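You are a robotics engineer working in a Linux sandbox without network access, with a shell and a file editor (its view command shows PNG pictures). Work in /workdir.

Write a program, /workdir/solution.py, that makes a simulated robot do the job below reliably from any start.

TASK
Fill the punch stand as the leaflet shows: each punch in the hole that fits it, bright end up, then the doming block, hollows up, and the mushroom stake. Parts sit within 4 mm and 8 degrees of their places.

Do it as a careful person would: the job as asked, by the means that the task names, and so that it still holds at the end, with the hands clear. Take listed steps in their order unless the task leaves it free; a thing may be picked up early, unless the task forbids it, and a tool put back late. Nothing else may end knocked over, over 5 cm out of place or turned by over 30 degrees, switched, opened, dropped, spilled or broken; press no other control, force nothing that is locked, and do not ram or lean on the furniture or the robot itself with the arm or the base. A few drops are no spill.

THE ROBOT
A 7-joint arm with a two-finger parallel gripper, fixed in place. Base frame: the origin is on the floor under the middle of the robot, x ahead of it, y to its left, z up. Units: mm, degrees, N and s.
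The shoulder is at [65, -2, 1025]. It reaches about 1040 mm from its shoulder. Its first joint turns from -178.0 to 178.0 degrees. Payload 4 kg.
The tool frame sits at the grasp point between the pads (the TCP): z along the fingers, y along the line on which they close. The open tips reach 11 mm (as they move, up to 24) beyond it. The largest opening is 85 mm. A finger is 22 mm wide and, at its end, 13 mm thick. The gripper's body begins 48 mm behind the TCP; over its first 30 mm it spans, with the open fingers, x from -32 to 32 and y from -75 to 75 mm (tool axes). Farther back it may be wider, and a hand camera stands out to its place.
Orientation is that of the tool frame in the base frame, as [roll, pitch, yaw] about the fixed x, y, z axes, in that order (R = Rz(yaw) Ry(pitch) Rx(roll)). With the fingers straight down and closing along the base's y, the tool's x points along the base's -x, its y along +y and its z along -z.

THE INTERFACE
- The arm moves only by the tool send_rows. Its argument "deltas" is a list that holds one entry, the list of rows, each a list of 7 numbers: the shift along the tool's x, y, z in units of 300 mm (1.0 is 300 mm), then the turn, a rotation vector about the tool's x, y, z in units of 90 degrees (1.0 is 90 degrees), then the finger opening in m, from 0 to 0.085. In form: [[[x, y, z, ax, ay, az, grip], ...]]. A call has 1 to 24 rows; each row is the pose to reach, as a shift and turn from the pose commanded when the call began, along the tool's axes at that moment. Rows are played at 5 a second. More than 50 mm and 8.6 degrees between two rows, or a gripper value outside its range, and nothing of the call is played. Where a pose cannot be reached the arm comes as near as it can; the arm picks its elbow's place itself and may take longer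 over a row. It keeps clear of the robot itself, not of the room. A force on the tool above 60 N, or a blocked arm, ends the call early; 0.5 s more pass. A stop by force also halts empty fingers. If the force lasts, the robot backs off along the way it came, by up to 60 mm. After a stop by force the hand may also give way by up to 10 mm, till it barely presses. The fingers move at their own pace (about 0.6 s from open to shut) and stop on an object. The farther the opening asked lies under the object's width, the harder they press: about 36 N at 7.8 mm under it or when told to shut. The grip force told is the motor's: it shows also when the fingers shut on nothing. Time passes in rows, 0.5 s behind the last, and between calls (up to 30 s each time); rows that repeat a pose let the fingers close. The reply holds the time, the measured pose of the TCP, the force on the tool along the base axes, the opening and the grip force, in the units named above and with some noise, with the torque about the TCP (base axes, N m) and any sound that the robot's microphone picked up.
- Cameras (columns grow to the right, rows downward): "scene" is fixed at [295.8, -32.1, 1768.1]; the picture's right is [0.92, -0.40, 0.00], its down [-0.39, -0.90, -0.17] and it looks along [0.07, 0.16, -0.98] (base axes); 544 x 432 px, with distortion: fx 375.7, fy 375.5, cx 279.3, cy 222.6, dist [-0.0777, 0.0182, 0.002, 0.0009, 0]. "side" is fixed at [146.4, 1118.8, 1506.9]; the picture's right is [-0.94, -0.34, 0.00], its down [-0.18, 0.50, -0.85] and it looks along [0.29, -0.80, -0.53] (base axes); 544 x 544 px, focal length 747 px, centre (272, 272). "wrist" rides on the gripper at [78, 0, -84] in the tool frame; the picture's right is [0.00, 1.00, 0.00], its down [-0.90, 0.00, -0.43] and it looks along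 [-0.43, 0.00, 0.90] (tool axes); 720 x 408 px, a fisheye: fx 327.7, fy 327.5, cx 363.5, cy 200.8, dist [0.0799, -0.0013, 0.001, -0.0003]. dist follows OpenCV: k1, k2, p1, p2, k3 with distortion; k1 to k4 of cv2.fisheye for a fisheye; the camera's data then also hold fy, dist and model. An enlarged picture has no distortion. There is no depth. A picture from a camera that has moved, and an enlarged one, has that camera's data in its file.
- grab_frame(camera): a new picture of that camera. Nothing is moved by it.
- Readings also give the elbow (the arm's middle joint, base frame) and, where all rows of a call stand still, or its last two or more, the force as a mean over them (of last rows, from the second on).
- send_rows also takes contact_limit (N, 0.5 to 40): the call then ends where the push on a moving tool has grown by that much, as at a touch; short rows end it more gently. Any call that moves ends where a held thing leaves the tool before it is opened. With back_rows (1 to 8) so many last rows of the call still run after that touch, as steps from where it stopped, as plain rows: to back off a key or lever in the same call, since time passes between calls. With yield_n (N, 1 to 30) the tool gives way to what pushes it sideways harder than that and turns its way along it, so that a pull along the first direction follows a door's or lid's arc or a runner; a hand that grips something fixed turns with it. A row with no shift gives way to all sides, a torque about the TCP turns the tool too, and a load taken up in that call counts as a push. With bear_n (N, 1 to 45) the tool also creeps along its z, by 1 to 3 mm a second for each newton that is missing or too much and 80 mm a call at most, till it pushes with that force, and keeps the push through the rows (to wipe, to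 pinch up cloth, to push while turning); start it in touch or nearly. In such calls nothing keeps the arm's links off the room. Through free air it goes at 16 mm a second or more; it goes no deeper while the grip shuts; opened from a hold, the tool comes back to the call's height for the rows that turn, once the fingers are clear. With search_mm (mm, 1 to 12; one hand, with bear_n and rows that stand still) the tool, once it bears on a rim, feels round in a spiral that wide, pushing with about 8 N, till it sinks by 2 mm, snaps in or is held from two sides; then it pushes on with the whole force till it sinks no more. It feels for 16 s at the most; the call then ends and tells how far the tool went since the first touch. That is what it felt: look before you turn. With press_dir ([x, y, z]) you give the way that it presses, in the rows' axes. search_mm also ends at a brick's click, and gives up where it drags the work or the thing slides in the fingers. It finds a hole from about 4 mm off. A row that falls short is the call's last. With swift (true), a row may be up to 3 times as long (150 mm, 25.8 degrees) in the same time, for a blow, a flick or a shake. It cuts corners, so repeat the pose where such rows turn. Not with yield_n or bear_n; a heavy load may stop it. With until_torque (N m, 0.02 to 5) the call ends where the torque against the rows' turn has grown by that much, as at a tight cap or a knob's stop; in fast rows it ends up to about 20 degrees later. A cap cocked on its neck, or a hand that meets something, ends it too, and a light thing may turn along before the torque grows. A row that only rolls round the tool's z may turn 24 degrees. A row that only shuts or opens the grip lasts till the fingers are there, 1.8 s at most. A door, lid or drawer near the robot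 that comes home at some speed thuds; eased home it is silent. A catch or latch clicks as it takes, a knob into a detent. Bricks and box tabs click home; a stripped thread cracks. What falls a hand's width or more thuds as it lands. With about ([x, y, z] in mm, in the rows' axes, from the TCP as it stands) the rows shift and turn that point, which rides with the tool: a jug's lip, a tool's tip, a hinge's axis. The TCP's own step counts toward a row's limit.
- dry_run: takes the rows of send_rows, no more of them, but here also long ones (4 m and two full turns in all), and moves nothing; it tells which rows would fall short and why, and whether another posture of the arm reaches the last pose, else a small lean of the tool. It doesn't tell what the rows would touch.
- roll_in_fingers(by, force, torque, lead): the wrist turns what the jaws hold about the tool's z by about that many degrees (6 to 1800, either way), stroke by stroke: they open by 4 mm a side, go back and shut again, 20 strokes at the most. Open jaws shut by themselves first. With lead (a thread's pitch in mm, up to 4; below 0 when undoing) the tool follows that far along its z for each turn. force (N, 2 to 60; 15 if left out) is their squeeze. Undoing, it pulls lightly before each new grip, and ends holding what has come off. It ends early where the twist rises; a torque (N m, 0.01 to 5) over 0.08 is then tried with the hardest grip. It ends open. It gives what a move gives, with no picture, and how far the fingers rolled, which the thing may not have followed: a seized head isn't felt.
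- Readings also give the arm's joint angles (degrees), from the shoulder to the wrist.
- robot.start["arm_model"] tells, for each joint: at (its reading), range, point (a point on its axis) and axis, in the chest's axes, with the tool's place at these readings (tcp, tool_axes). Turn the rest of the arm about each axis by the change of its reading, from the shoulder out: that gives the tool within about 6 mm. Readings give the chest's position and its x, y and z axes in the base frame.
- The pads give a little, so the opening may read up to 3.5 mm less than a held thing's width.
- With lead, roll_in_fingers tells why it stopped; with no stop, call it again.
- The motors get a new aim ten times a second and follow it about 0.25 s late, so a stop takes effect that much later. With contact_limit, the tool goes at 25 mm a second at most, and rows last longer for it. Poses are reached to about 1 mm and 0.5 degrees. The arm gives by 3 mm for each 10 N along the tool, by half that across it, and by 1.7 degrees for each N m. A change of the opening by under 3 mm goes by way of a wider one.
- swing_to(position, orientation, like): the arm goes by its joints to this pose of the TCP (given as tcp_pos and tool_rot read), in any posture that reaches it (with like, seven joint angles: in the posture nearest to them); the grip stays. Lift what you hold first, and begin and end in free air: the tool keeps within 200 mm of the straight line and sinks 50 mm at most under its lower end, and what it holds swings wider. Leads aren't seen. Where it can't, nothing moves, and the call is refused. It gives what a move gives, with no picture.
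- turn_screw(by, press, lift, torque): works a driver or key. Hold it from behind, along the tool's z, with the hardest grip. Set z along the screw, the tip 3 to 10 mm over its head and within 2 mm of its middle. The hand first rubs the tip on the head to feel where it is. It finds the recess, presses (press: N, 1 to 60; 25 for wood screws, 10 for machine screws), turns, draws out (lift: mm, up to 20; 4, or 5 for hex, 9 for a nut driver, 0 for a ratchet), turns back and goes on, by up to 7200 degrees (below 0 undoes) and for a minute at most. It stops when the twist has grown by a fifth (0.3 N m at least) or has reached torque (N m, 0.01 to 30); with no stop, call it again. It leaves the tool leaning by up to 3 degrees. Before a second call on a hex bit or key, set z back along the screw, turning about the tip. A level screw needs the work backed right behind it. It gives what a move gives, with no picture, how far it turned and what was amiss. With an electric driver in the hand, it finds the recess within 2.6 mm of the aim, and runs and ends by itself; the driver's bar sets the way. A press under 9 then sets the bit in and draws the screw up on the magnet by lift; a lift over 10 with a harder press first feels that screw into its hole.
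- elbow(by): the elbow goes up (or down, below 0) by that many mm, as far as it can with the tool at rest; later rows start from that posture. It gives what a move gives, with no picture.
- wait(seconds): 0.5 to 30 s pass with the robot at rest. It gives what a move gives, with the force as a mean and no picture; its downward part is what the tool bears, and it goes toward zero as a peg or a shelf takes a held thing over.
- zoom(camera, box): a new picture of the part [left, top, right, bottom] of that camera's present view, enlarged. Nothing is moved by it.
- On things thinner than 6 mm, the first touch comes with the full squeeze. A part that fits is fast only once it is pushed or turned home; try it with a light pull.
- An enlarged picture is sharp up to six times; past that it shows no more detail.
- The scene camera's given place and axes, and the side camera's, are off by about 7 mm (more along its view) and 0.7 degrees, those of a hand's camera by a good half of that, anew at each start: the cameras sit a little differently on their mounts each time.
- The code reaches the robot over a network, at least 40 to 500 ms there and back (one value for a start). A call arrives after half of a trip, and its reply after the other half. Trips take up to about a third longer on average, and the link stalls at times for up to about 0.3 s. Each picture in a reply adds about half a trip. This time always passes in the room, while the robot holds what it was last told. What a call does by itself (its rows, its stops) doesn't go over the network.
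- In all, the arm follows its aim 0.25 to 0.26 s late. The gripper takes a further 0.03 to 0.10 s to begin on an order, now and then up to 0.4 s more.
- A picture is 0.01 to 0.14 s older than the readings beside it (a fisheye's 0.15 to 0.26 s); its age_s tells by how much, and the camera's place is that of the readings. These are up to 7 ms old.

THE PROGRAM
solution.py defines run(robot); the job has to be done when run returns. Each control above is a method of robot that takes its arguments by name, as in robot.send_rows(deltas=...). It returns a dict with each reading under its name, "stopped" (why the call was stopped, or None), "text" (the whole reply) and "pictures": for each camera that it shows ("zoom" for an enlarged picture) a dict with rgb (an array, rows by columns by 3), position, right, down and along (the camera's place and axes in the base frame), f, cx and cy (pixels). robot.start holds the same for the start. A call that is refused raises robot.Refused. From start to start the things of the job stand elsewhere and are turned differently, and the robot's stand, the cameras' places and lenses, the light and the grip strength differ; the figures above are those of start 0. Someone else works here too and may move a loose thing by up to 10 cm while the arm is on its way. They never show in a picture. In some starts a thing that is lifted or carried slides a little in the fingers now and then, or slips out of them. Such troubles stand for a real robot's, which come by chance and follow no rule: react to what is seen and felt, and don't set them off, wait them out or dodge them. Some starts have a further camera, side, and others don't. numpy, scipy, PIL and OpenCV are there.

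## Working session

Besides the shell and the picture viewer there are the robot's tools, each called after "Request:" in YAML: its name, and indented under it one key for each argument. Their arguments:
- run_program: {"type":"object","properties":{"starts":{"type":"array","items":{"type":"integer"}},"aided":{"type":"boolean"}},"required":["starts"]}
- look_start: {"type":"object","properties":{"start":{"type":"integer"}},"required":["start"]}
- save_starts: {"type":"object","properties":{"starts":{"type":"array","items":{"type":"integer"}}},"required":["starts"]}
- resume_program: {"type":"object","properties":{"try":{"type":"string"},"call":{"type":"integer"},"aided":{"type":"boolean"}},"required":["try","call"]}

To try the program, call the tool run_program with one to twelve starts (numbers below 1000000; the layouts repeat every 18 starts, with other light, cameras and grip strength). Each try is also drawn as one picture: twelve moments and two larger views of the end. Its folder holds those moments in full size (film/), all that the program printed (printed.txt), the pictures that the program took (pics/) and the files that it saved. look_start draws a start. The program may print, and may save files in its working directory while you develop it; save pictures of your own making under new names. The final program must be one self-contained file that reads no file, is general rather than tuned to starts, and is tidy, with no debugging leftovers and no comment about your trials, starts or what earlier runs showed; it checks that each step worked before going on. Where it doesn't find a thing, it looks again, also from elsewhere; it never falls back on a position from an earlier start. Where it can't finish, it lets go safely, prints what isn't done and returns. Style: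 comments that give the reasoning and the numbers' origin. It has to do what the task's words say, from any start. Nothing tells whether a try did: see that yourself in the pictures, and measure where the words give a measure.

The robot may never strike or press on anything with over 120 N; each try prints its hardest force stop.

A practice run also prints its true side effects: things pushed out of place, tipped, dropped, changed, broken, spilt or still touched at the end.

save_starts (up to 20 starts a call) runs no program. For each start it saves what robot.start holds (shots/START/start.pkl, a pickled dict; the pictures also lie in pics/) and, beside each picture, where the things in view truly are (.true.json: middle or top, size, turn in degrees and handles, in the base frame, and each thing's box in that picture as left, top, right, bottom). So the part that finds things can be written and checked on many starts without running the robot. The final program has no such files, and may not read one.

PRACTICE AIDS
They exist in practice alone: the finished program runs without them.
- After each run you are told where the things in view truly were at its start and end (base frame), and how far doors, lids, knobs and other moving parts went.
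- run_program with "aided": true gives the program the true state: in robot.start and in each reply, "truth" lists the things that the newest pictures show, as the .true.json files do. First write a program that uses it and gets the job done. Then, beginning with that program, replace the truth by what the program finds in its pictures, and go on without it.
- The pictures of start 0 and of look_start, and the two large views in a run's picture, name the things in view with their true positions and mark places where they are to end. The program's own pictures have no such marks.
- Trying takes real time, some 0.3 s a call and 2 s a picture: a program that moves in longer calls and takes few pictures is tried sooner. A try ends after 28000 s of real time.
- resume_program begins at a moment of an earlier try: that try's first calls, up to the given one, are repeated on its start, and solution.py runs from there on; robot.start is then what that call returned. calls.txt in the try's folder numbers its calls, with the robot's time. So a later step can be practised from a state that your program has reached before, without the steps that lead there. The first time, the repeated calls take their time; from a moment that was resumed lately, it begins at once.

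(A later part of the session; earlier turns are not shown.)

```bash
cd /workdir; cat src/a_geometry.py src/b_parts.py src/c_arm.py
```

```text
"""Fill the punch stand as its leaflet shows.

The scene camera gives a first idea of where the work board lies.  All else is
seen with the wrist camera, whose mounting error is first fitted on the stand.
Each part is then found, gripped, measured in the fingers, lowered into its
hole by touch and looked at again.  Punches lie flat but must end upright, so
they are gripped on a slant; where the arm cannot reach both ends of that move,
the punch is first laid back on its rack the other way round.

Units are mm, degrees and N.  A pose is a 4 x 4 matrix.  Sizes of the stand, the
parts and the hand were measured in enlarged camera pictures.
"""
from collections import Counter, namedtuple
from itertools import product

import cv2
import numpy as np
from numpy.linalg import inv, norm
from scipy.ndimage import gaussian_filter1d
from scipy.spatial.transform import Rotation


class Setback(Exception):
    """A step did not work out; the part in question is taken up afresh."""


class Refusal(Setback):
    """The robot would not run a control; nothing has moved."""


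class Slip(Setback):
    """The part has left the fingers."""


# What can end a step early; numpy and OpenCV raise their errors on pictures with nothing usable in them.
MISHAPS = (Setback, ValueError, cv2.error)


# ---------------------------------------------------------------- geometry

def shift(x=0.0, y=0.0, z=0.0):
    pose = np.eye(4)
    pose[:3, 3] = x, y, z
    return pose


def turn(x=0.0, y=0.0, z=0.0):
    """The turn by this rotation vector."""
    pose = np.eye(4)
    pose[:3, :3] = Rotation.from_rotvec([x, y, z], degrees=True).as_matrix()
    return pose


def carry(pose, points):
    """Points given in the pose's frame, in the frame that the pose is given in."""
    return points @ pose[:3, :3].T + pose[:3, 3]


def difference(start, end):
    """Shift and rotation vector from one pose to another, in the first one's axes."""
    step = inv(start) @ end
    return step[:3, 3], Rotation.from_matrix(step[:3, :3]).as_rotvec(degrees=True)


def heading(vector):
    return np.degrees(np.arctan2(vector[1], vector[0]))


def ring(radius, z, count=32):
    angle = np.arange(count) * 2 * np.pi / count
    return np.c_[radius * np.cos(angle), radius * np.sin(angle), np.full(count, z)]


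def oblong(x0, x1, y0, y1, z):
    return np.array([[x0, y0, z], [x1, y0, z], [x1, y1, z], [x0, y1, z]], float)


def centred(length, width, z):
    return oblong(-length / 2, length / 2, -width / 2, width / 2, z)


def dome(radius, height, z, lowest=0):
    """Rings on an ellipsoid about z, from the latitude `lowest` up to its pole."""
    return np.vstack([ring(radius * np.cos(a), z + height * np.sin(a))
                      for a in np.radians(np.arange(lowest, 90, 10))])


def skin(bottom, top, step):
    """Points about `step` apart on the surface of the solid between two oblongs."""
    sides = (bottom[1] - bottom[0], bottom[3] - bottom[0], top[0] - bottom[0])
    a, b, c = np.meshgrid(*[np.linspace(0, 1, int(np.ceil(norm(s) / step)) + 1) for s in sides])
    outside = (a % 1 == 0) | (b % 1 == 0) | (c % 1 == 0)
    a, b, c = (v[outside][:, None] for v in (a, b, c))
    low, high = (q[0] + a * (q[1] - q[0]) + b * (q[3] - q[0]) for q in (bottom, top))
    return low + c * (high - low)


# ---------------------------------------------------------------- the hand

FULL_OPENING = 85.0
PAD_HALF_WIDTH = 11.0
WRIST = np.array([0, 0, -309.0])    # the middle of the wrist joint in the tool frame, from the arm model
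# The wrist camera in the tool frame; its axes are right, down and along.
CAMERA = shift(77.0, 0.0, -84.2) @ turn(y=-25.45) @ turn(z=90)


def fingertip(opening):
    """How far the tips reach past the TCP: 11 open, 24 shut, on links 57.5 long."""
    return np.sqrt(57.5 ** 2 - (opening / 2 - 5.7) ** 2) - 33


def finger_solids(opening):
    """Pad, knuckle and the two links of both fingers, each as two oblongs."""
    y, z = opening / 2, fingertip(opening)
    one = [(oblong(-11, 11, y, y + 13, z - 38), oblong(-11, 11, y, y + 13, z)),
           (oblong(-14, 14, y + 3, y + 32, z - 46), oblong(-14, 14, y + 3, y + 16, z - 31)),
           (oblong(-20, 20, 6, 20, -78), oblong(-20, 20, y, y + 14, z - 40)),
           (oblong(-14, 14, 48, 72, -94), oblong(-14, 14, y + 16, y + 32, z - 46))]
    return [(a * [1, side, 1], b * [1, side, 1]) for a, b in one for side in (1, -1)]


def hand_points(opening):
    """Surface points of the hand; dense on the pads, which work in narrow places."""
    fingers = [skin(a, b, 3 if i < 2 else 7) for i, (a, b) in enumerate(finger_solids(opening))]
    palm = skin(centred(64, 76, -95), centred(60, 60, -58), 12)
    socket = skin(oblong(-56, -36, -17, 17, -120), oblong(-56, -36, -17, 17, -77), 9)
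    camera = carry(CAMERA, skin(centred(24, 24, -26), centred(24, 24, 0), 8))
    module = skin(oblong(36, 72, -46, 46, -160), oblong(36, 72, -46, 46, -132), 14)
    flange = [ring(42, z, 16) for z in range(-260, -89, 17)]
    wrist = dome(65, 65, 0, -80)[::5] + WRIST
    return np.vstack(fingers + [palm, socket, camera, module, wrist] + flange)


# ---------------------------------------------------------------- the things

# The stand's frame: middle of its top, x toward the row of round holes, z up.
STAND_SIZE = (180.0, 240.0, 45.0)
BOARD_SIZE = (370.0, 740.0, 15.0)
MAT_SIZE = (358.0, 728.0)
BOARD_TOP = 745.0       # first guess of its height; the wrist camera measures it
HOLE_DEPTH, RECESS_DEPTH = 26.0, 10.0
# The board's frame: middle of its top, x away from the robot.  Built onto it are two racks, each of
# two notched rails, and the stake's holder.  These are boxes, given by their low and high corners.
RACKS = np.array([[-54.2, 255.0], [-55.9, -255.0]])
RAIL_HEIGHT, NOTCH_HEIGHT = 17.6, 14.0
RAILS = [((x + dx - 4, y - 94, 0), (x + dx + 4, y + 94, RAIL_HEIGHT)) for x, y in RACKS for dx in (-19.1, 19.1)]
HOLDER = (72, -253, 0), (118, -207, 24)
OVERHANG = 39.0         # a racked punch's butt is about this far from the rack's middle

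Grasp = namedtuple('Grasp', 'pose width cost family')


class Part:
    """A loose part.  Its frame: middle of the end that goes down, z up once seated.

    solids   convex point sets that make up its shape
    marks    lines on its surface, as (points, outward normal), that tell its ends apart
    hole     place and rim size in the stand's top; depth is how far it goes in
    twins    turns about z that leave it looking the same
    doubles  turns about its middle that leave its outline much the same, though it then lies differently
    lying    turns that set it down in each of the ways it can come to rest; the first
             `steady` of them are fit for putting it down on the mat
    grasps   poses of the tool in its frame; `spare` ones only serve to get it out of a tight spot
    """
    colour = 'steel'
    is_round = False
    marks = spare = doubles = ()
    steady = 1

    def __init__(self, name, hole, depth):
        self.name, self.hole, self.depth = name, hole, depth
        self.length = max(s[:, 2].max() for s in self.solids)
        self.width = 2 * max(s[:, 1].max() for s in self.solids)
        self.boxes = [(s.min(0), s.max(0)) for s in self.solids]
        self.points = np.vstack([skin(oblong(a[0], b[0], a[1], b[1], a[2]),
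                                      oblong(a[0], b[0], a[1], b[1], b[2]), 6) for a, b in self.boxes])
        self.pose = None    # where it was last seen
        self.sure = False   # whether that was a good look, and it has not been touched since
        self.notch = None   # the middle of the notch that it came from, in the board's frame
        self.failures = Counter()   # by family of grasps
        self.misses = 0     # searches of the whole bench that have not found it

    def middle(self, pose):
        return carry(pose, np.array([0, 0, self.length / 2]))

    def departure(self, pose, other):
        """By how many mm and degrees two poses differ, at the part's middle."""
        return norm(difference(*(one @ shift(z=self.length / 2) for one in (pose, other))), axis=1)

    def is_near(self, pose, other, distance, angle):
        return (self.departure(pose, other) < (distance, angle)).all()

    def look_alikes(self, pose):
        return [pose @ shift(z=self.length / 2) @ double @ shift(z=-self.length / 2) for double in self.doubles]

    def placed_boxes(self):
        return [] if self.pose is None else [(self.pose, low, high) for low, high in self.boxes]

    def upright(self, pose):
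        """Of the poses that look like this one, the one that is nearest to the first way of lying."""
        return max((pose @ twin for twin in self.twins), key=lambda p: p[2, 1] / 2 - p[2, 0])

    def seats(self, stand):
        return [stand @ shift(*self.hole[:2], -self.depth) @ twin for twin in self.twins]


def slanted(angle, flipped):
    """The tool closing along y, its fingers `angle` off -z; flipped puts the camera on the far side."""
    return turn(y=180 - angle) @ turn(z=0 if flipped else 180)


class Punch(Part):
    def list_grasps(self, rolls, angles, feet):
        """Grips across the shank; at angles under 90 the hand leans toward the bright end.

        `foot` is how near the fingers come to the butt, `past` how far their tips
        pass the axis.  Both should be large, but the rails and the board limit them.
        """
        grasps = []
        for roll, angle, flipped in product(rolls, angles, (False, True)):
            sin, cos = np.sin(np.radians(angle)), abs(np.cos(np.radians(angle)))
            thick, width = self.shank if roll % 180 == 0 else self.shank[::-1]
            hand = slanted(angle, flipped) @ shift(z=-fingertip(width))
            for foot, past in product(feet, (16, 13, 10, 8, 6, 4, 2, 0)):
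                pose = turn(z=roll) @ shift(past - PAD_HALF_WIDTH * cos, 0, foot + PAD_HALF_WIDTH * sin) @ hand
                # A round shank touches the pads along its middle only, a flat one over its whole side.
                depth = past - PAD_HALF_WIDTH * cos / 2 + (0 if self.is_round else thick / 2)
                # Unflipped, the camera looks down along the punch at its hole.
                cost = abs(30 - foot) / 15 + (max(0, 14 - depth) / 6) ** 2 + 0.8 * flipped
                if depth > 1:
                    grasps.append(Grasp(pose, width, cost, (roll, angle, flipped, angle >= 90 and foot)))
        return grasps


class DomingPunch(Punch):
    is_round = True
    twins = [turn(z=a) for a in range(0, 360, 20)]
    lying = [turn(y=90)]

    def __init__(self, name, length, shank, ball, hole_y):
        r, neck, centre = shank / 2, 0.31 * shank, length - ball / 2
        self.solids = [np.vstack([ring(r - 1.6, 0), ring(r, 1.6), ring(r, 60.5), ring(neck, 66)]),
                       np.vstack([ring(neck, 66), ring(neck, centre)]),
                       dome(ball / 2, ball / 2, centre, -85)]
        self.shank = (shank, shank)
        # At a flatter angle the ball would be caught between the fingers' links.
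        self.grasps = self.list_grasps((0, 180), (55, 60, 64, 68, 72, 90), range(20, 37, 2))
        self.spare = self.list_grasps((0, 20, -20, 40, -40), (60, 90, 120), (-10, -4, 4, 12, 20, 28, 38))
        super().__init__(name, (47.15, hole_y, shank + 4.4), HOLE_DEPTH)

    def upright(self, pose):
        return pose @ turn(z=heading(-pose[2])) if abs(pose[2, 2]) < 0.9 else pose


class FlatPunch(Punch):
    twins = [turn(), turn(z=180)]
    # The last two are canted, with one side in a notch and the other on the rail.
    doubles = [turn(x=180), turn(z=90), turn(x=180) @ turn(z=90), turn(z=18), turn(z=-18)]

    def __init__(self, name, length, shank, edge, hole_y, rim):
        thick, wide = self.shank = shank
        shoulder = length - 22      # the bright, ground end is 22 long
        self.solids = [np.vstack([centred(thick - 3, wide - 3, 0), centred(thick, wide, 1.5),
                                  centred(thick, wide, shoulder), centred(*edge, length)])]
        corners = centred(thick, wide, shoulder)
        self.marks = [(np.linspace(corners[i], corners[(i + 1) % 4], 10)[1:-1], np.array(normal))
                      for i, normal in enumerate(([0, -1, 0], [1, 0, 0], [0, 1, 0], [-1, 0, 0]))]
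        self.lying = [turn(y=90), turn(y=90) @ turn(z=90)]
        rolls = range(0, 360, 90)
        self.grasps = self.list_grasps(rolls, (24, 26, 28, 31, 35, 40, 45, 50, 55, 60, 64, 68, 72, 90), range(20, 37, 2))
        self.spare = self.list_grasps(rolls, (40, 60, 90, 120, 140), (-10, -4, 4, 12, 20, 28, 38, 46))
        super().__init__(name, (0.0, hole_y, thick + 2.6, rim), HOLE_DEPTH)

    def upright(self, pose):
        """If it lies all but level, the rest of its slant is the camera's error."""
        pose = super().upright(pose) @ shift(z=self.length / 2)
        for lying in self.lying:
            level = shift(*pose[:3, 3]) @ turn(z=heading(pose[:3, 2])) @ lying
            if norm(difference(pose, level)[1]) < 3:
                pose = level
        return pose @ shift(z=-self.length / 2)


class Block(Part):
    colour = 'brass'
    twins = [turn()]    # the leaflet has the largest hollow at the front left
    doubles = [turn(z=90), turn(z=180), turn(z=270)]
    lying = [turn()] + [turn(y=90) @ turn(z=a) for a in range(0, 360, 90)] + [turn(y=180)]
    steady = 5

    def __init__(self, name):
        self.solids = [np.vstack([centred(49.5, 49.5, 0), centred(49.5, 49.5, 25.5)])]
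        hollows = ((-9, 9, 12.6), (12.3, -12.3, 10), (-14.3, -14.3, 8), (14.2, 14.2, 6.1))
        self.marks = [(ring(r, 26, int(3 * r)) + [x, y, 0], np.array([0, 0, 1])) for x, y, r in hollows]
        self.grasps = [Grasp(shift(z=13) @ turn(z=roll) @ slanted(angle, flipped) @ shift(z=past - fingertip(50)),
                             50, min(angle, 45) / 45 + (6 - past) / 6, (roll, angle, flipped))
                       for roll in range(0, 360, 90) for angle in (0, 15, 30, 45, 90, 135, 180)
                       for flipped in (False, True) for past in (6, 2, -2, -5)]
        super().__init__(name, (-49.8, 52.2, 53.8, 55.2), RECESS_DEPTH)


class Stake(Part):
    twins = [turn(z=a) for a in range(0, 360, 90)]
    # On its side it rests on the rim of its head and the end of its tang.
    lying = [turn(y=79) @ turn(z=a) for a in (0, 30, 60)] + [turn()]

    def __init__(self, name):
        self.solids = [np.vstack([centred(13, 13, 0), centred(16, 16, 1.5), centred(16, 16, 26)]),
                       np.vstack([ring(13, 26), ring(13, 31), ring(9, 36)]),
                       np.vstack([ring(9, 36), ring(9, 63)]),
                       np.vstack([ring(9, 63), ring(21, 68), dome(21, 7.5, 77)])]
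        self.grasps = [Grasp(turn(z=roll) @ shift(z=72) @ slanted(angle, flipped) @ shift(z=10 - fingertip(42)),
                             42, (angle > 0) + abs((roll + 45) % 90 - 45) / 45, (roll, angle, flipped))
                       for roll in range(0, 360, 15) for angle in (0, 30, 45, 80) for flipped in (False, True)]
        super().__init__(name, (-49.8, -55.25, 19.3, 20.5), HOLE_DEPTH)


def parts_in_order():
    """The parts in the leaflet's order."""
    return [DomingPunch('tiny doming punch', 85, 10, 13, 85.3),
            DomingPunch('small doming punch', 88, 13, 17, 32.0),
            DomingPunch('medium doming punch', 92, 16, 21, -25.1),
            DomingPunch('big doming punch', 98, 20, 26, -85.4),
            FlatPunch('narrow liner', 85, (9, 9), (0.6, 8.1), 90.3, 13.5),
            FlatPunch('wide liner', 90, (13, 13), (0.6, 11.7), 39.75, 16.7),
            FlatPunch('slim planisher', 85, (7, 16), (2.4, 16), -14.6, 19.7),
            FlatPunch('broad planisher', 90, (9, 22), (3.5, 22), -75.3, 26.5),
            Block('doming block'),
            Stake('mushroom stake')]


class Fixture:
    """The stand or the board as the camera sees it: level lines."""
    solids, length = (), 0

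    def __init__(self, oblongs, circles=()):
        lines = [np.linspace(a, b, int(np.clip(norm(b - a) / 3, 4, 40)) + 2)[1:-1]
                 for corners in oblongs for a, b in zip(corners, np.roll(corners, 1, 0))]
        self.marks = [(line, np.array([0, 0, 1])) for line in lines + list(circles)]


class Obstacles:
    """Boxes, each given as (pose, low corner, high corner)."""

    def __init__(self, boxes):
        self.frames = np.array([inv(pose @ shift(*np.add(a, b) / 2)) for pose, a, b in boxes])
        self.halves = np.array([np.subtract(b, a) / 2 for _, a, b in boxes])

    def distance(self, points, far=40.0):
        """The least distance of the points from any box, up to `far`; below 0 inside one."""
        points = np.ascontiguousarray(points.T)
        low, high = points.min(1), points.max(1)
        turns, offsets = self.frames[:, :3, :3], self.frames[:, :3, 3]
        apart = np.abs(turns @ (low + high) / 2 + offsets) - self.halves - np.abs(turns) @ (high - low) / 2
        least = far
        for i in np.flatnonzero(apart.max(1) < far):
            out = np.abs(turns[i] @ points + offsets[i, :, None]) - self.halves[i, :, None]
            worst = out.max(0)
            near = worst < least
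            if near.any():
                least = min(least, (norm(np.maximum(out[:, near], 0), axis=0) + np.minimum(worst[near], 0)).min())
        return least

    def hides(self, points, eye):
        """Which of the points lie in or behind a box, seen from `eye`; what rests on a box is not in it."""
        turns, offsets, halves = self.frames[:, :3, :3], self.frames[:, :3, 3:], self.halves[:, :, None] - 1
        starts = turns @ points.T + offsets
        ways = turns @ eye[:, None] + offsets - starts + 1e-9
        near, far = (-np.copysign(halves, ways) - starts) / ways, (np.copysign(halves, ways) - starts) / ways
        return (np.maximum(near.max(1), 0) < np.minimum(far.min(1), 1)).any(0)


# ---------------------------------------------------------------- the arm

def pose_of(reading):
    pose = shift(*reading['tcp_pos'])
    pose[:3, :3] = Rotation.from_euler('xyz', reading['tool_rot'], degrees=True).as_matrix()
    return pose


class Kinematics:
    """The arm model from robot.start; every method takes many postures at once."""
    LEVER = 300.0   # mm that count like one radian: the length from the wrist to the TCP

    def __init__(self, start):
        model = start['arm_model']
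        chest = np.array(start['chest axes'], float)
        self.at = np.array(model['at'], float)
        self.low, self.high = np.array(model['range'], float).T
        self.axes = np.array(model['axis'], float) @ chest
        self.axes /= norm(self.axes, axis=1)[:, None]
        self.points = np.array(model['point'], float) @ chest + start['chest position']
        self.tool = pose_of(start)
        self.shoulder = self.points[1]
        self.cross = np.array([np.cross(np.eye(3), axis) for axis in self.axes])
        # Starting points for the solver: elbow up, the wrist any way.
        self.seeds = np.random.default_rng(0).uniform([-50, 10, -80, 30, -170, -100, -170],
                                                      [50, 70, 80, 130, 170, 100, 170], (40, 7))

    def forward(self, postures):
        """Tool poses, and each joint's place and axis."""
        angles = np.radians(postures - self.at)[:, :, None, None]
        turns = np.eye(3) + np.sin(angles) * self.cross + (1 - np.cos(angles)) * (self.cross @ self.cross)
        rotation, offset = np.tile(np.eye(3), (len(postures), 1, 1)), np.zeros((len(postures), 3))
        places, axes = [], []
        for i, point in enumerate(self.points):
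            places.append(rotation @ point + offset)
            axes.append(rotation @ self.axes[i])
            rotation = rotation @ turns[:, i]
            offset = places[-1] - rotation @ point
        poses = np.tile(np.eye(4), (len(postures), 1, 1))
        poses[:, :3, :3], poses[:, :3, 3] = rotation, offset
        return poses @ self.tool, np.stack(places, 1), np.stack(axes, 1)

    def pose(self, posture):
        return self.forward(posture[None])[0][0]

    def solve(self, postures, goals, place_only=False, rounds=25):
        """Damped least squares toward the goal poses: the postures, and how far each still is off."""
        postures = np.array(postures, float)
        size = 3 if place_only else 6
        for _ in range(rounds):
            poses, places, axes = self.forward(postures)
            twist = Rotation.from_matrix(goals[..., :3, :3] @ poses[:, :3, :3].transpose(0, 2, 1)).as_rotvec()
            error = np.c_[goals[..., :3, 3] - poses[:, :3, 3], self.LEVER * twist][:, :size]
            if np.abs(error).max() < 0.05:
                break
            jacobian = np.concatenate([np.cross(axes, poses[:, None, :3, 3] - places), self.LEVER * axes], 2)
            jacobian = jacobian[:, :, :size]
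            square = jacobian.transpose(0, 2, 1) @ jacobian + 15.0 ** 2 * np.eye(size)
            step = np.degrees(jacobian @ np.linalg.solve(square, error[:, :, None]))[:, :, 0]
            postures += step / np.maximum(1, np.abs(step).max(1, keepdims=True) / 30)
            if place_only:
                postures = np.clip(postures, self.low + 4, self.high - 4)
        return postures, norm(error, axis=1)

    def strain(self, postures):
        """A cost for being near a joint's limit, a straight elbow or wrist, or an odd posture."""
        margin = np.minimum(postures - self.low, self.high - postures)
        elbow = self.forward(postures)[1][:, 3] - self.shoulder
        cost = (np.maximum(0, 1 - margin / 20) ** 2).sum(1) * 4 + (postures[:, 2] / 90) ** 2
        cost += 3 * np.maximum(0, 1 - np.abs(postures[:, 5]) / 20) ** 2
        cost += 3 * np.maximum(0, 1 - postures[:, 3] / 35) ** 2
        # The elbow stays high, and ahead of the camera mast on the robot's stand.
        allowed = (margin.min(1) > 4) & (postures[:, 3] > 12) & (elbow[:, 2] > 60) & (elbow[:, 0] > -30)
        return np.where(allowed, cost, np.inf)

    def within_reach(self, pose):
        """Quick test on the wrist's distance from the shoulder, which the elbow's range limits."""
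        return 240 < norm(carry(pose, WRIST) - self.shoulder) < 740

    def postures(self, poses, near=None):
        """Postures at poses[0] from which straight moves through the others are possible.

        Gives the postures at the first and at the last pose, and their strains.
        """
        if not all(self.within_reach(pose) for pose in poses):
            return np.empty((0, 7)), np.empty((0, 7)), np.empty(0)
        seeds = self.seeds + [heading(carry(poses[0], WRIST) - self.shoulder), 0, 0, 0, 0, 0, 0]
        first, off = self.solve(seeds if near is None else np.vstack([seeds, near]), poses[0])
        first = (first + 180) % 360 - 180
        strain = np.where(off < 1, self.strain(first), np.inf)
        last = first
        for pose in poses[1:]:
            before = last
            last, off = self.solve(before, pose, rounds=10)
            smooth = (off < 1) & (np.abs(last - before).max(1) < 30)
            strain = np.maximum(strain, np.where(smooth, self.strain(last), np.inf))
        good = np.isfinite(strain)
        return first[good], last[good], strain[good]
```

```bash
cd /workdir; cat src/d_plan.py src/e_motion.py
```

```text
# ---------------------------------------------------------------- planning

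GAP = 12.0          # the fingers open this much wider than what they take or leave
STAND_OFF = 60.0    # length of the straight approach and retreat along the fingers
HOVER = 14.0        # a carried part stops this far over the rim or rest it goes to
LEAST_SLOPE = 0.28  # the fingers point down by at least this sine, which keeps the forearm off the bench

# One carry: the grasp, the pose the part is taken to and whether that is its seat, how far short
# of it the fingers must let go, the postures before the approach and over the goal, and its cost.
Leg = namedtuple('Leg', 'grasp goal seated short before over cost')


def effort(change):
    """A cost for a change of posture; the last joint counts least, as it only rolls the hand."""
    return np.abs(change) @ [1, 1, 1, 1, 1, 1, 0.4] / 300


class Planner:
    """What is known of the bench, and the moves that are free of it."""

    def __init__(self, arm, parts):
        self.arm, self.parts = arm, parts
        self.board = self.stand = None
        self.hands = {}
        self.dice = np.random.default_rng(0)

    def hand(self, opening):
        opening = round(min(opening, FULL_OPENING))
        if opening not in self.hands:
            self.hands[opening] = hand_points(opening)
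        return self.hands[opening]

    # ---- what is in the way

    def bench(self):
        """The table, the board, the leaflet that leans back by 33 degrees from its far edge, and the wall behind."""
        length, width, height = np.array(BOARD_SIZE) / [2, 2, 1]
        return [(self.board, (-length - 120, -900, -200), (500, 900, -height)),
                (self.board, (-length, -width, -height), (length, width, 0)),
                (self.board @ shift(length + 8, 0, -height) @ turn(y=33), (0, -340, 0), (200, 340, 330)),
                (self.board, (length + 220, -900, 0), (900, 900, 1200))]

    def racks(self):
        return [(self.board, low, high) for low, high in RAILS + [HOLDER]]

    def loose(self, *but):
        """The stand and the parts."""
        length, width, height = np.array(STAND_SIZE) / [2, 2, 1]
        boxes = [] if self.stand is None else [(self.stand, (-length, -width, -height), (length, width, 0))]
        return boxes + [box for part in self.parts if part not in but for box in part.placed_boxes()]

    def screens(self, *but):
        """What may hide something from the camera."""
        return Obstacles(self.bench() + self.racks() + self.loose(*but))

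    def obstacles(self, *but):
        """What the hand must keep off.  Past the board's ends there may be other things, up to 60 over it."""
        free = max([BOARD_SIZE[1] / 2 + 100] + [abs(carry(inv(self.board), part.pose[:3, 3])[1]) + 90
                                                for part in self.parts if part.pose is not None])
        beyond = [(self.board, (-400, y, 0), (500, y + 500, 60)) for y in (free, -free - 500)]
        return Obstacles(self.bench() + self.racks() + self.loose(*but) + beyond)

    def clearance(self, obstacles, opening, poses):
        return min(obstacles.distance(carry(pose, self.hand(opening)), 4) for pose in poses)

    # ---- ways for the arm

    def is_free(self, path, points, obstacles, margin, floor):
        """Whether the hand's points and the arm's links stay clear along straight moves of the joints."""
        steps = [np.linspace(a, b, int(np.abs(b - a).max() / 2.5) + 2)[1:] for a, b in zip(path, path[1:])]
        poses, places, _ = self.arm.forward(np.vstack(steps))
        elbows, wrists = places[:, 3], places[:, 5]
        links = np.vstack([elbows, (elbows + wrists) / 2])
        # The links are 50 in radius; the hand also keeps off the arm's own column.
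        hands = np.vstack([poses[:, :3, 3], places[:, 6]])
        if obstacles.distance(links, 70) < 70 or norm(hands[:, :2] - self.arm.points[0, :2], axis=1).min() < 140:
            return False
        if (poses[:, 2, :3] @ points.T + poses[:, 2, 3:]).min() < floor:
            return False
        return all(obstacles.distance(carry(pose, points), margin) >= margin for pose in poses)

    def route(self, start, end, points, obstacles, loaded, least_rise=0):
        """Postures that lead from one posture to another, or None.

        The joints turn evenly while the TCP is held to a level line, as low as
        is free: that keeps a load over the board and close to it.
        """
        ends = self.arm.forward(np.array([start, end]))[0]
        margin = min(10, min(obstacles.distance(carry(pose, points)) for pose in ends) - 1)
        # Parts may have been moved unseen, so the way does not dip toward the board either.
        floor = min(self.board[2, 3] + 70, min(carry(pose, points)[:, 2].min() for pose in ends) - 3)
        span = np.abs(end - start).max()
        if (not loaded or span < 8) and not least_rise:
            path = np.linspace(start, end, int(span / 60) + 2)
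            if self.is_free(path, points, obstacles, margin + 10 * (span > 30 and margin == 10), floor):
                return list(path[1:])
        count = int(max(span / (30 if loaded else 45), norm(ends[1, :3, 3] - ends[0, :3, 3]) / 150)) + 2
        for rise in least_rise + np.array([0, 30, 60, 100, 150, 220, 300]):
            line = np.linspace(ends[0], ends[1], count)
            line[:, 2, 3] = ends[:, 2, 3].max() + rise
            bends = self.arm.solve(np.linspace(start, end, count), line, place_only=True)[0]
            path = [start]
            for posture in [*bends, end]:
                if np.abs(posture - path[-1]).max() > 1:
                    path.append(posture)
            if len(path) == 1 or self.is_free(path, points, obstacles, margin, floor):
                return path[1:-1] + [end]
        return None

    def vantage(self, target, distance, tilt, yaws, now, earlier=None):
        """A posture in which the camera sees the target about `tilt` from above, heading for one of the `yaws`.

        If an `earlier` place of the camera is given, it is to be well apart from that, so that depth shows.
        """
        wishes = np.array([(t, y) for t in range(-30, 51, 10) for y in range(-180, 180, 30)], float)
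        goals = np.array([shift(*target) @ turn(z=y) @ turn(y=180 - t) @ turn(z=90) @ shift(z=-distance)
                          for t, y in wishes]) @ inv(CAMERA)
        hand, obstacles = self.hand(FULL_OPENING), self.obstacles()
        cost = np.abs(wishes[:, 0] - tilt) / 8
        if yaws is not None:
            cost += np.abs((wishes[:, 1:] - yaws + 180) % 360 - 180).min(1) / 30
        eyes = (goals @ CAMERA)[:, :3, 3]
        if earlier is not None:
            cost += 30 * np.maximum(0, 0.5 - norm(eyes - earlier, axis=1) / distance)
        # The line of sight should be free from 35 before the target on.
        cost += [3 * obstacles.hides((eye * 35 + target * (distance - 35))[None] / distance, eye)[0] for eye in eyes]
        seeds = np.tile([heading(target - self.arm.shoulder), 35, 0, 85, 0, 60, 0], (len(goals), 1))
        seeds[:, 6] = seeds[:, 0] - wishes[:, 1]
        postures, off = self.arm.solve(np.vstack([seeds, np.tile(now, (len(goals), 1))]), np.vstack([goals, goals]))
        postures = (postures + 180) % 360 - 180
        cost = np.tile(cost, 2) + self.arm.strain(postures) + effort(postures - now)
        for i in np.argsort(cost):
            if off[i] < 1 and np.isfinite(cost[i]):
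                if obstacles.distance(carry(self.arm.pose(postures[i]), hand)) > 25:
                    return postures[i]
        raise Setback('there is no place to look from')

    # ---- places for the parts

    def is_seat(self, part, pose):
        """Whether this pose is in the part's hole, within the 4 mm and 8 degrees that are allowed."""
        seat = part.seats(self.stand)[0]
        x, y, z = part.middle(pose) - part.middle(seat)
        # A deep hole holds a punch or the stake upright and aligned, so a lean is the camera's error, as is a
        # reading below the hole's bottom.  The block could stick aslant in its recess, or go in four ways.
        axes, lean = ((0, 2), 5) if isinstance(part, Block) else ((2,), 10)
        return (np.hypot(x, y) < 3.5 and -6 < z < 3
                and all(pose[:3, i] @ seat[:3, i] > np.cos(np.radians(lean)) for i in axes))

    def is_seated(self, part):
        return part.sure and self.is_seat(part, part.pose)

    def likely_poses(self, part):
        """Where a part may well be: in its seat, stuck halfway there, as last seen, or the stake in its holder."""
        poses = [shift(z=part.depth * share) @ part.seats(self.stand)[0] for share in (0, 0.3, 0.6)]
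        poses += [] if part.pose is None else [part.pose]
        return poses + [self.board @ shift(*np.mean(HOLDER, 0)[:2], 4)] if isinstance(part, Stake) else poses

    def lift(self, part, pose):
        """How far straight up frees the part from a hole, holder or notch at this pose."""
        holder = self.board @ shift(*np.mean(HOLDER, 0)[:2], HOLDER[1][2])
        depth = 10
        for top, size in ((self.stand, STAND_SIZE), (holder, np.subtract(*HOLDER[::-1]))):
            points = carry(inv(top) @ pose, part.points)
            depth = -points[(np.abs(points[:, :2]) < np.divide(size[:2], 2)).all(1), 2].min(initial=-depth)
        return HOVER + depth

    def berths(self, part):
        """Places on the racks for a punch, as the pose midway between the rails that it lies on and its overhang."""
        racked = sorted((other for other in self.parts if other.notch is not None), key=lambda p: p.notch[1, 3])
        if part.is_round:
            # Its own notch, or one that a shank at least as wide has left.
            return [(other.notch, OVERHANG) for other in racked if other.shank[1] >= part.shank[1]]
        # A flat one lies on the rails' tops between two notches.  There, and slid along by 7, the
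        # rails leave more room for a slanted grip.
        tops = [(a.notch + b.notch) / 2 @ shift(0, (a.shank[1] - b.shank[1]) / 4, RAIL_HEIGHT - NOTCH_HEIGHT)
                for a, b in zip(racked, racked[1:]) if b.notch[1, 3] - a.notch[1, 3] < 60]
        return list(product(tops, (OVERHANG + 7, OVERHANG)))

    def rests(self, part):
        """Places to put the part down for a new grip; the nearest on the racks come first."""
        things = Obstacles(self.loose(part))
        berths = [(self.board @ place, overhang) for place, overhang in self.berths(part)] if isinstance(part, Punch) else []
        for place, overhang in sorted(berths, key=lambda berth: norm(berth[0][:3, 3] - part.pose[:3, 3])):
            for way, (lying, height) in product((0, 180), zip(part.lying, part.shank)):
                rest = place @ shift(z=height / 2) @ turn(z=way) @ lying @ shift(z=-overhang)
                if things.distance(carry(rest, part.points)) > 8:
                    yield rest
        # What does not roll can also go on the mat, at the roomiest spot of either half.
        things = Obstacles(self.racks() + self.loose(part))
        for lying, side in () if part.is_round else product(part.lying[:part.steady], (1, -1)):
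            spots = [self.board @ shift(x, side * y) for x in range(-130, 131, 20) for y in range(0, 321, 20)]
            spot = max(spots, key=lambda s: things.distance(carry(s, ring(1, 15, 3)), 80)
                       - norm(s[:2, 3] - self.arm.shoulder[:2]) / 20)
            for way in range(0, 360, 45):
                rest = spot @ turn(z=way) @ lying @ shift(z=-part.length / 2)
                rest = shift(z=self.board[2, 3] - carry(rest, np.vstack(part.solids))[:, 2].min()) @ rest
                if things.distance(carry(rest, part.points)) > 8:
                    yield rest

    # ---- carries

    def grips(self, part, grasps, source, obstacles):
        """The best free grasp of each family on the part lying at `source`, with its cost."""
        best = {}
        for grasp in sorted(grasps, key=lambda g: g.cost):
            pick = source @ grasp.pose
            cost, known = grasp.cost + 1.5 * part.failures[grasp.family], best.get(grasp.family, (np.inf,))[0]
            if pick[2, 2] > -LEAST_SLOPE or cost >= known or not self.arm.within_reach(pick):
                continue
            # A few of the hand's points rule out most grasps quickly.
            if obstacles.distance(carry(pick, self.hand(grasp.width + GAP)[::11]), 1) < 1:
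                continue
            room = self.clearance(obstacles, grasp.width + GAP, [pick])
            if room >= 1:
                room = min(room, self.clearance(obstacles, grasp.width, [pick]),
                           self.clearance(obstacles, grasp.width + GAP, [pick @ shift(z=-d) for d in (12, 25, 45)]))
            cost += max(0, 2.5 - room) ** 2
            if room >= 1 and cost < known:
                best[grasp.family] = cost, grasp
        return list(best.values())

    def shortfall(self, part, grasp, goal, seated, obstacles, held):
        """How far above `goal` the part must be let go for the hand to stay free, or None.

        With half of its depth in the hole a part is guided, and slides the rest of the way.
        A plan keeps 1.5 to spare, which may be used up once the part is `held` and measured.
        """
        opening = grasp.width + GAP
        for spare in (1.5, 0) if held else (1.5,):
            for short in np.arange(0, (part.depth / 2 + 3 if seated else 8) - 2 * spare, 2.0):
                place = shift(z=short) @ goal @ grasp.pose
                if self.clearance(obstacles, opening, [place]) >= spare + seated:
                    way = [shift(z=20) @ place, shift(z=40) @ place, place @ shift(z=-20), place @ shift(z=-STAND_OFF)]
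                    if self.clearance(obstacles, opening, way) >= spare:
                        return short
                    break
        return None

    def leg(self, part, source, grips, goals, seated, now, held=False):
        """The best carry from `source` to one of the goals, or None; `held` says that the part is in the hand."""
        obstacles = self.obstacles(part)
        options = []
        for (cost, grasp), goal in product(grips, goals):
            place = goal @ grasp.pose
            if place[2, 2] < -LEAST_SLOPE and self.arm.within_reach(place):
                options.append((cost + norm(difference(source, goal)[1]) / 150, grasp, goal))
        least, best, picks = np.inf, None, {}
        for cost, grasp, goal in sorted(options, key=lambda option: option[0]):
            if cost >= least:
                break
            if grasp.family not in picks:
                pick = source @ grasp.pose
                way = [pick @ shift(z=-STAND_OFF), pick, shift(z=self.lift(part, source)) @ pick]
                picks[grasp.family] = (now[None], now[None], np.zeros(1)) if held else self.arm.postures(way, now)
            before, lifted, pick_strain = picks[grasp.family]
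            short = self.shortfall(part, grasp, goal, seated, obstacles, held) if len(before) else None
            if short is None:
                continue
            place = shift(z=short) @ goal @ grasp.pose
            way = [shift(z=self.lift(part, goal)) @ goal @ grasp.pose, place, place @ shift(z=-STAND_OFF)]
            over, _, place_strain = self.arm.postures(way, lifted[np.argsort(pick_strain)[:12]])
            if not len(over):
                continue
            travel = effort(lifted[:, None] - over) + effort(before - now)[:, None] / 4
            total = cost + short / (10 if seated else 2) + pick_strain[:, None] + place_strain + travel
            points = np.vstack([self.hand(grasp.width), carry(inv(grasp.pose), part.points)])
            for i, j in zip(*np.unravel_index(np.argsort(total, None)[:24:4], total.shape)):
                if total[i, j] < least and self.route(lifted[i], over[j], points, obstacles, True) is not None:
                    least, best = total[i, j], Leg(grasp, goal, seated, short, before[i], over[j], total[i, j])
        return best

    def plan(self, part, now, held=None, direct=True):
        """The next carry for this part; `held` is the grasp on it, if it is in the hand already.

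        Best is straight to its seat, then to a rest from which it can be seated, then to any other rest.
        """
        obstacles, seats = self.obstacles(part), part.seats(self.stand)
        grips = [(0, held)] if held else self.grips(part, part.grasps, part.pose, obstacles)
        leg = self.leg(part, part.pose, grips, seats, True, now, bool(held)) if direct else None
        if leg is not None:
            return leg
        if not held:
            grips += [(cost + 1, grasp._replace(family=(*grasp.family, 'spare')))
                      for cost, grasp in self.grips(part, part.spare, part.pose, obstacles)]
        twins = [turn(z=a) for a in range(-40, 41, 20)] if part.is_round else part.twins
        ways, detours = [], []
        for rest in self.rests(part) if grips else ():
            if not held and norm(carry(rest, part.points) - carry(part.pose, part.points), axis=1).max() < 5:
                continue
            leg = self.leg(part, part.pose, grips, [rest @ twin for twin in twins], False, now, bool(held))
            if leg is None:
                continue
            detours.append(leg)
            sequel = self.leg(part, rest, self.grips(part, part.grasps, rest, obstacles), seats, True, leg.over)
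            # The second carry counts double: it must still be possible with the part a little off its rest.
            ways += [(leg.cost + 2 * sequel.cost, leg)] if sequel else []
            # Easy carries cost about 3 each.  The longer the search takes, the more may be paid.
            if any(cost < 9 + len(ways) for cost, _ in ways):
                break
        if ways:
            return min(ways, key=lambda way: way[0])[1]
        if not detours:
            raise Setback('the arm cannot take it anywhere from where it is')
        # A random choice keeps the part from going back and forth between the same two rests.
        return detours[self.dice.integers(len(detours))]

    def blockers(self, part):
        """The neighbours that keep the fingers from a part: first those that alone do so, then the nearest."""
        def is_free_without(*others):
            return bool(self.grips(part, [*part.grasps, *part.spare], part.pose, self.obstacles(part, *others)))

        gaps = {other: Obstacles(other.placed_boxes()).distance(carry(part.pose, part.points), 60)
                for other in self.parts if other is not part and other.sure}
        near = [other for other in gaps if gaps[other] < 60]
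        return sorted(near, key=lambda p: (not is_free_without(p), gaps[p])) if is_free_without(*near) else []


# ---------------------------------------------------------------- moving

TOUCH = 10.0    # N that count as a touch: far over the readings' noise, and less than shifts a part in the fingers


class Arm:
    """The robot's controls in terms of poses.  Moves start from the measured pose, which cancels the arm's sag."""

    def __init__(self, robot, planner):
        self.robot, self.planner, self.reading = robot, planner, robot.start
        self.opening = FULL_OPENING     # as last asked for
        self.part = self.grasp = None   # what is in the fingers, and how

    @property
    def pose(self):
        return pose_of(self.reading)

    @property
    def posture(self):
        return np.array(self.reading['joint angles'], float)

    @property
    def width(self):
        return self.reading['gripper_width']

    def call(self, control, **arguments):
        """Run one control and keep track of the held part; gives why it stopped early, if it did."""
        try:
            self.reading = getattr(self.robot, control)(**arguments)
        except self.robot.Refused as refusal:
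            raise Refusal(f'{control} was refused ({refusal})') from refusal
        if self.part is not None:
            self.part.pose = self.pose @ inv(self.grasp.pose)
            if self.width < self.grasp.width / 3:
                self.part = None
                raise Slip('it slipped out of the fingers')
        return self.reading['stopped']

    def move(self, goal, step=5.0, rest=1, limit=TOUCH, **options):
        """Go straight to the pose, `step` mm a row, unless something is touched; then stay for `rest` rows."""
        offset, swivel = difference(self.pose, goal)
        count = int(np.clip(np.ceil(max(norm(offset) / step, norm(swivel) / 3)), 1, 24 - rest))
        shares = [k / count for k in range(1, count + 1)] + [1] * rest
        rows = [[*map(float, offset * s / 300), *map(float, swivel * s / 90), self.opening / 1000] for s in shares]
        if limit:
            options['contact_limit'] = limit
        return self.call('send_rows', deltas=[rows], **options)

    def is_at(self, goal, distance, angle):
        offset, swivel = difference(self.pose, goal)
        return norm(offset) < distance and norm(swivel) < angle

    def settle(self, goal, tolerance=0.7):
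        """Reach a pose in free air.  The joints stick a little, so one move is only good to about 1 mm."""
        for _ in range(4):
            if self.is_at(goal, tolerance, 0.6):
                return
            if self.move(goal) and not self.is_at(goal, 3, 2):
                break
        if not self.is_at(goal, tolerance + 1.3, 2):
            raise Setback('the hand is kept from where it should go')

    def grip(self, opening):
        """Set the fingers, and give them time to get there."""
        self.opening, self.part = float(min(opening, FULL_OPENING)), None
        self.move(self.pose, rest=2, limit=None)

    def travel(self, end):
        """Swing to a posture by a free route; where the robot refuses a stretch of it, by a higher one."""
        points = self.planner.hand(max(self.opening, self.width))
        if self.part is not None:
            points = np.vstack([points, carry(inv(self.grasp.pose), self.part.points)])
        obstacles = self.planner.obstacles(self.part)
        for rise in (0, 0, 30, 60, 90):
            route = self.planner.route(self.posture, end, points, obstacles, self.part is not None, rise)
            if route is None:
                break
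            try:
                for posture in route:
                    self.swing(posture)
                return
            except Refusal:
                # That happens near the arm's singular postures; a short straight move gets it off the spot.
                self.move(shift(z=30) @ self.pose)
        raise Setback('there is no free way for the arm')

    def swing(self, posture, halvings=3):
        """Go to a posture by the joints.  Where the robot finds no way for the whole stretch, it may for its halves."""
        pose = self.planner.arm.pose(posture)
        angles = Rotation.from_matrix(pose[:3, :3]).as_euler('xyz', degrees=True)
        try:
            if self.call('swing_to', position=pose[:3, 3].tolist(), orientation=angles.tolist(), like=posture.tolist()):
                raise Setback('the arm was stopped on its way')
        except Refusal:
            if not halvings:
                raise
            self.swing((self.posture + posture) / 2, halvings - 1)
            self.swing(posture, halvings - 1)
```

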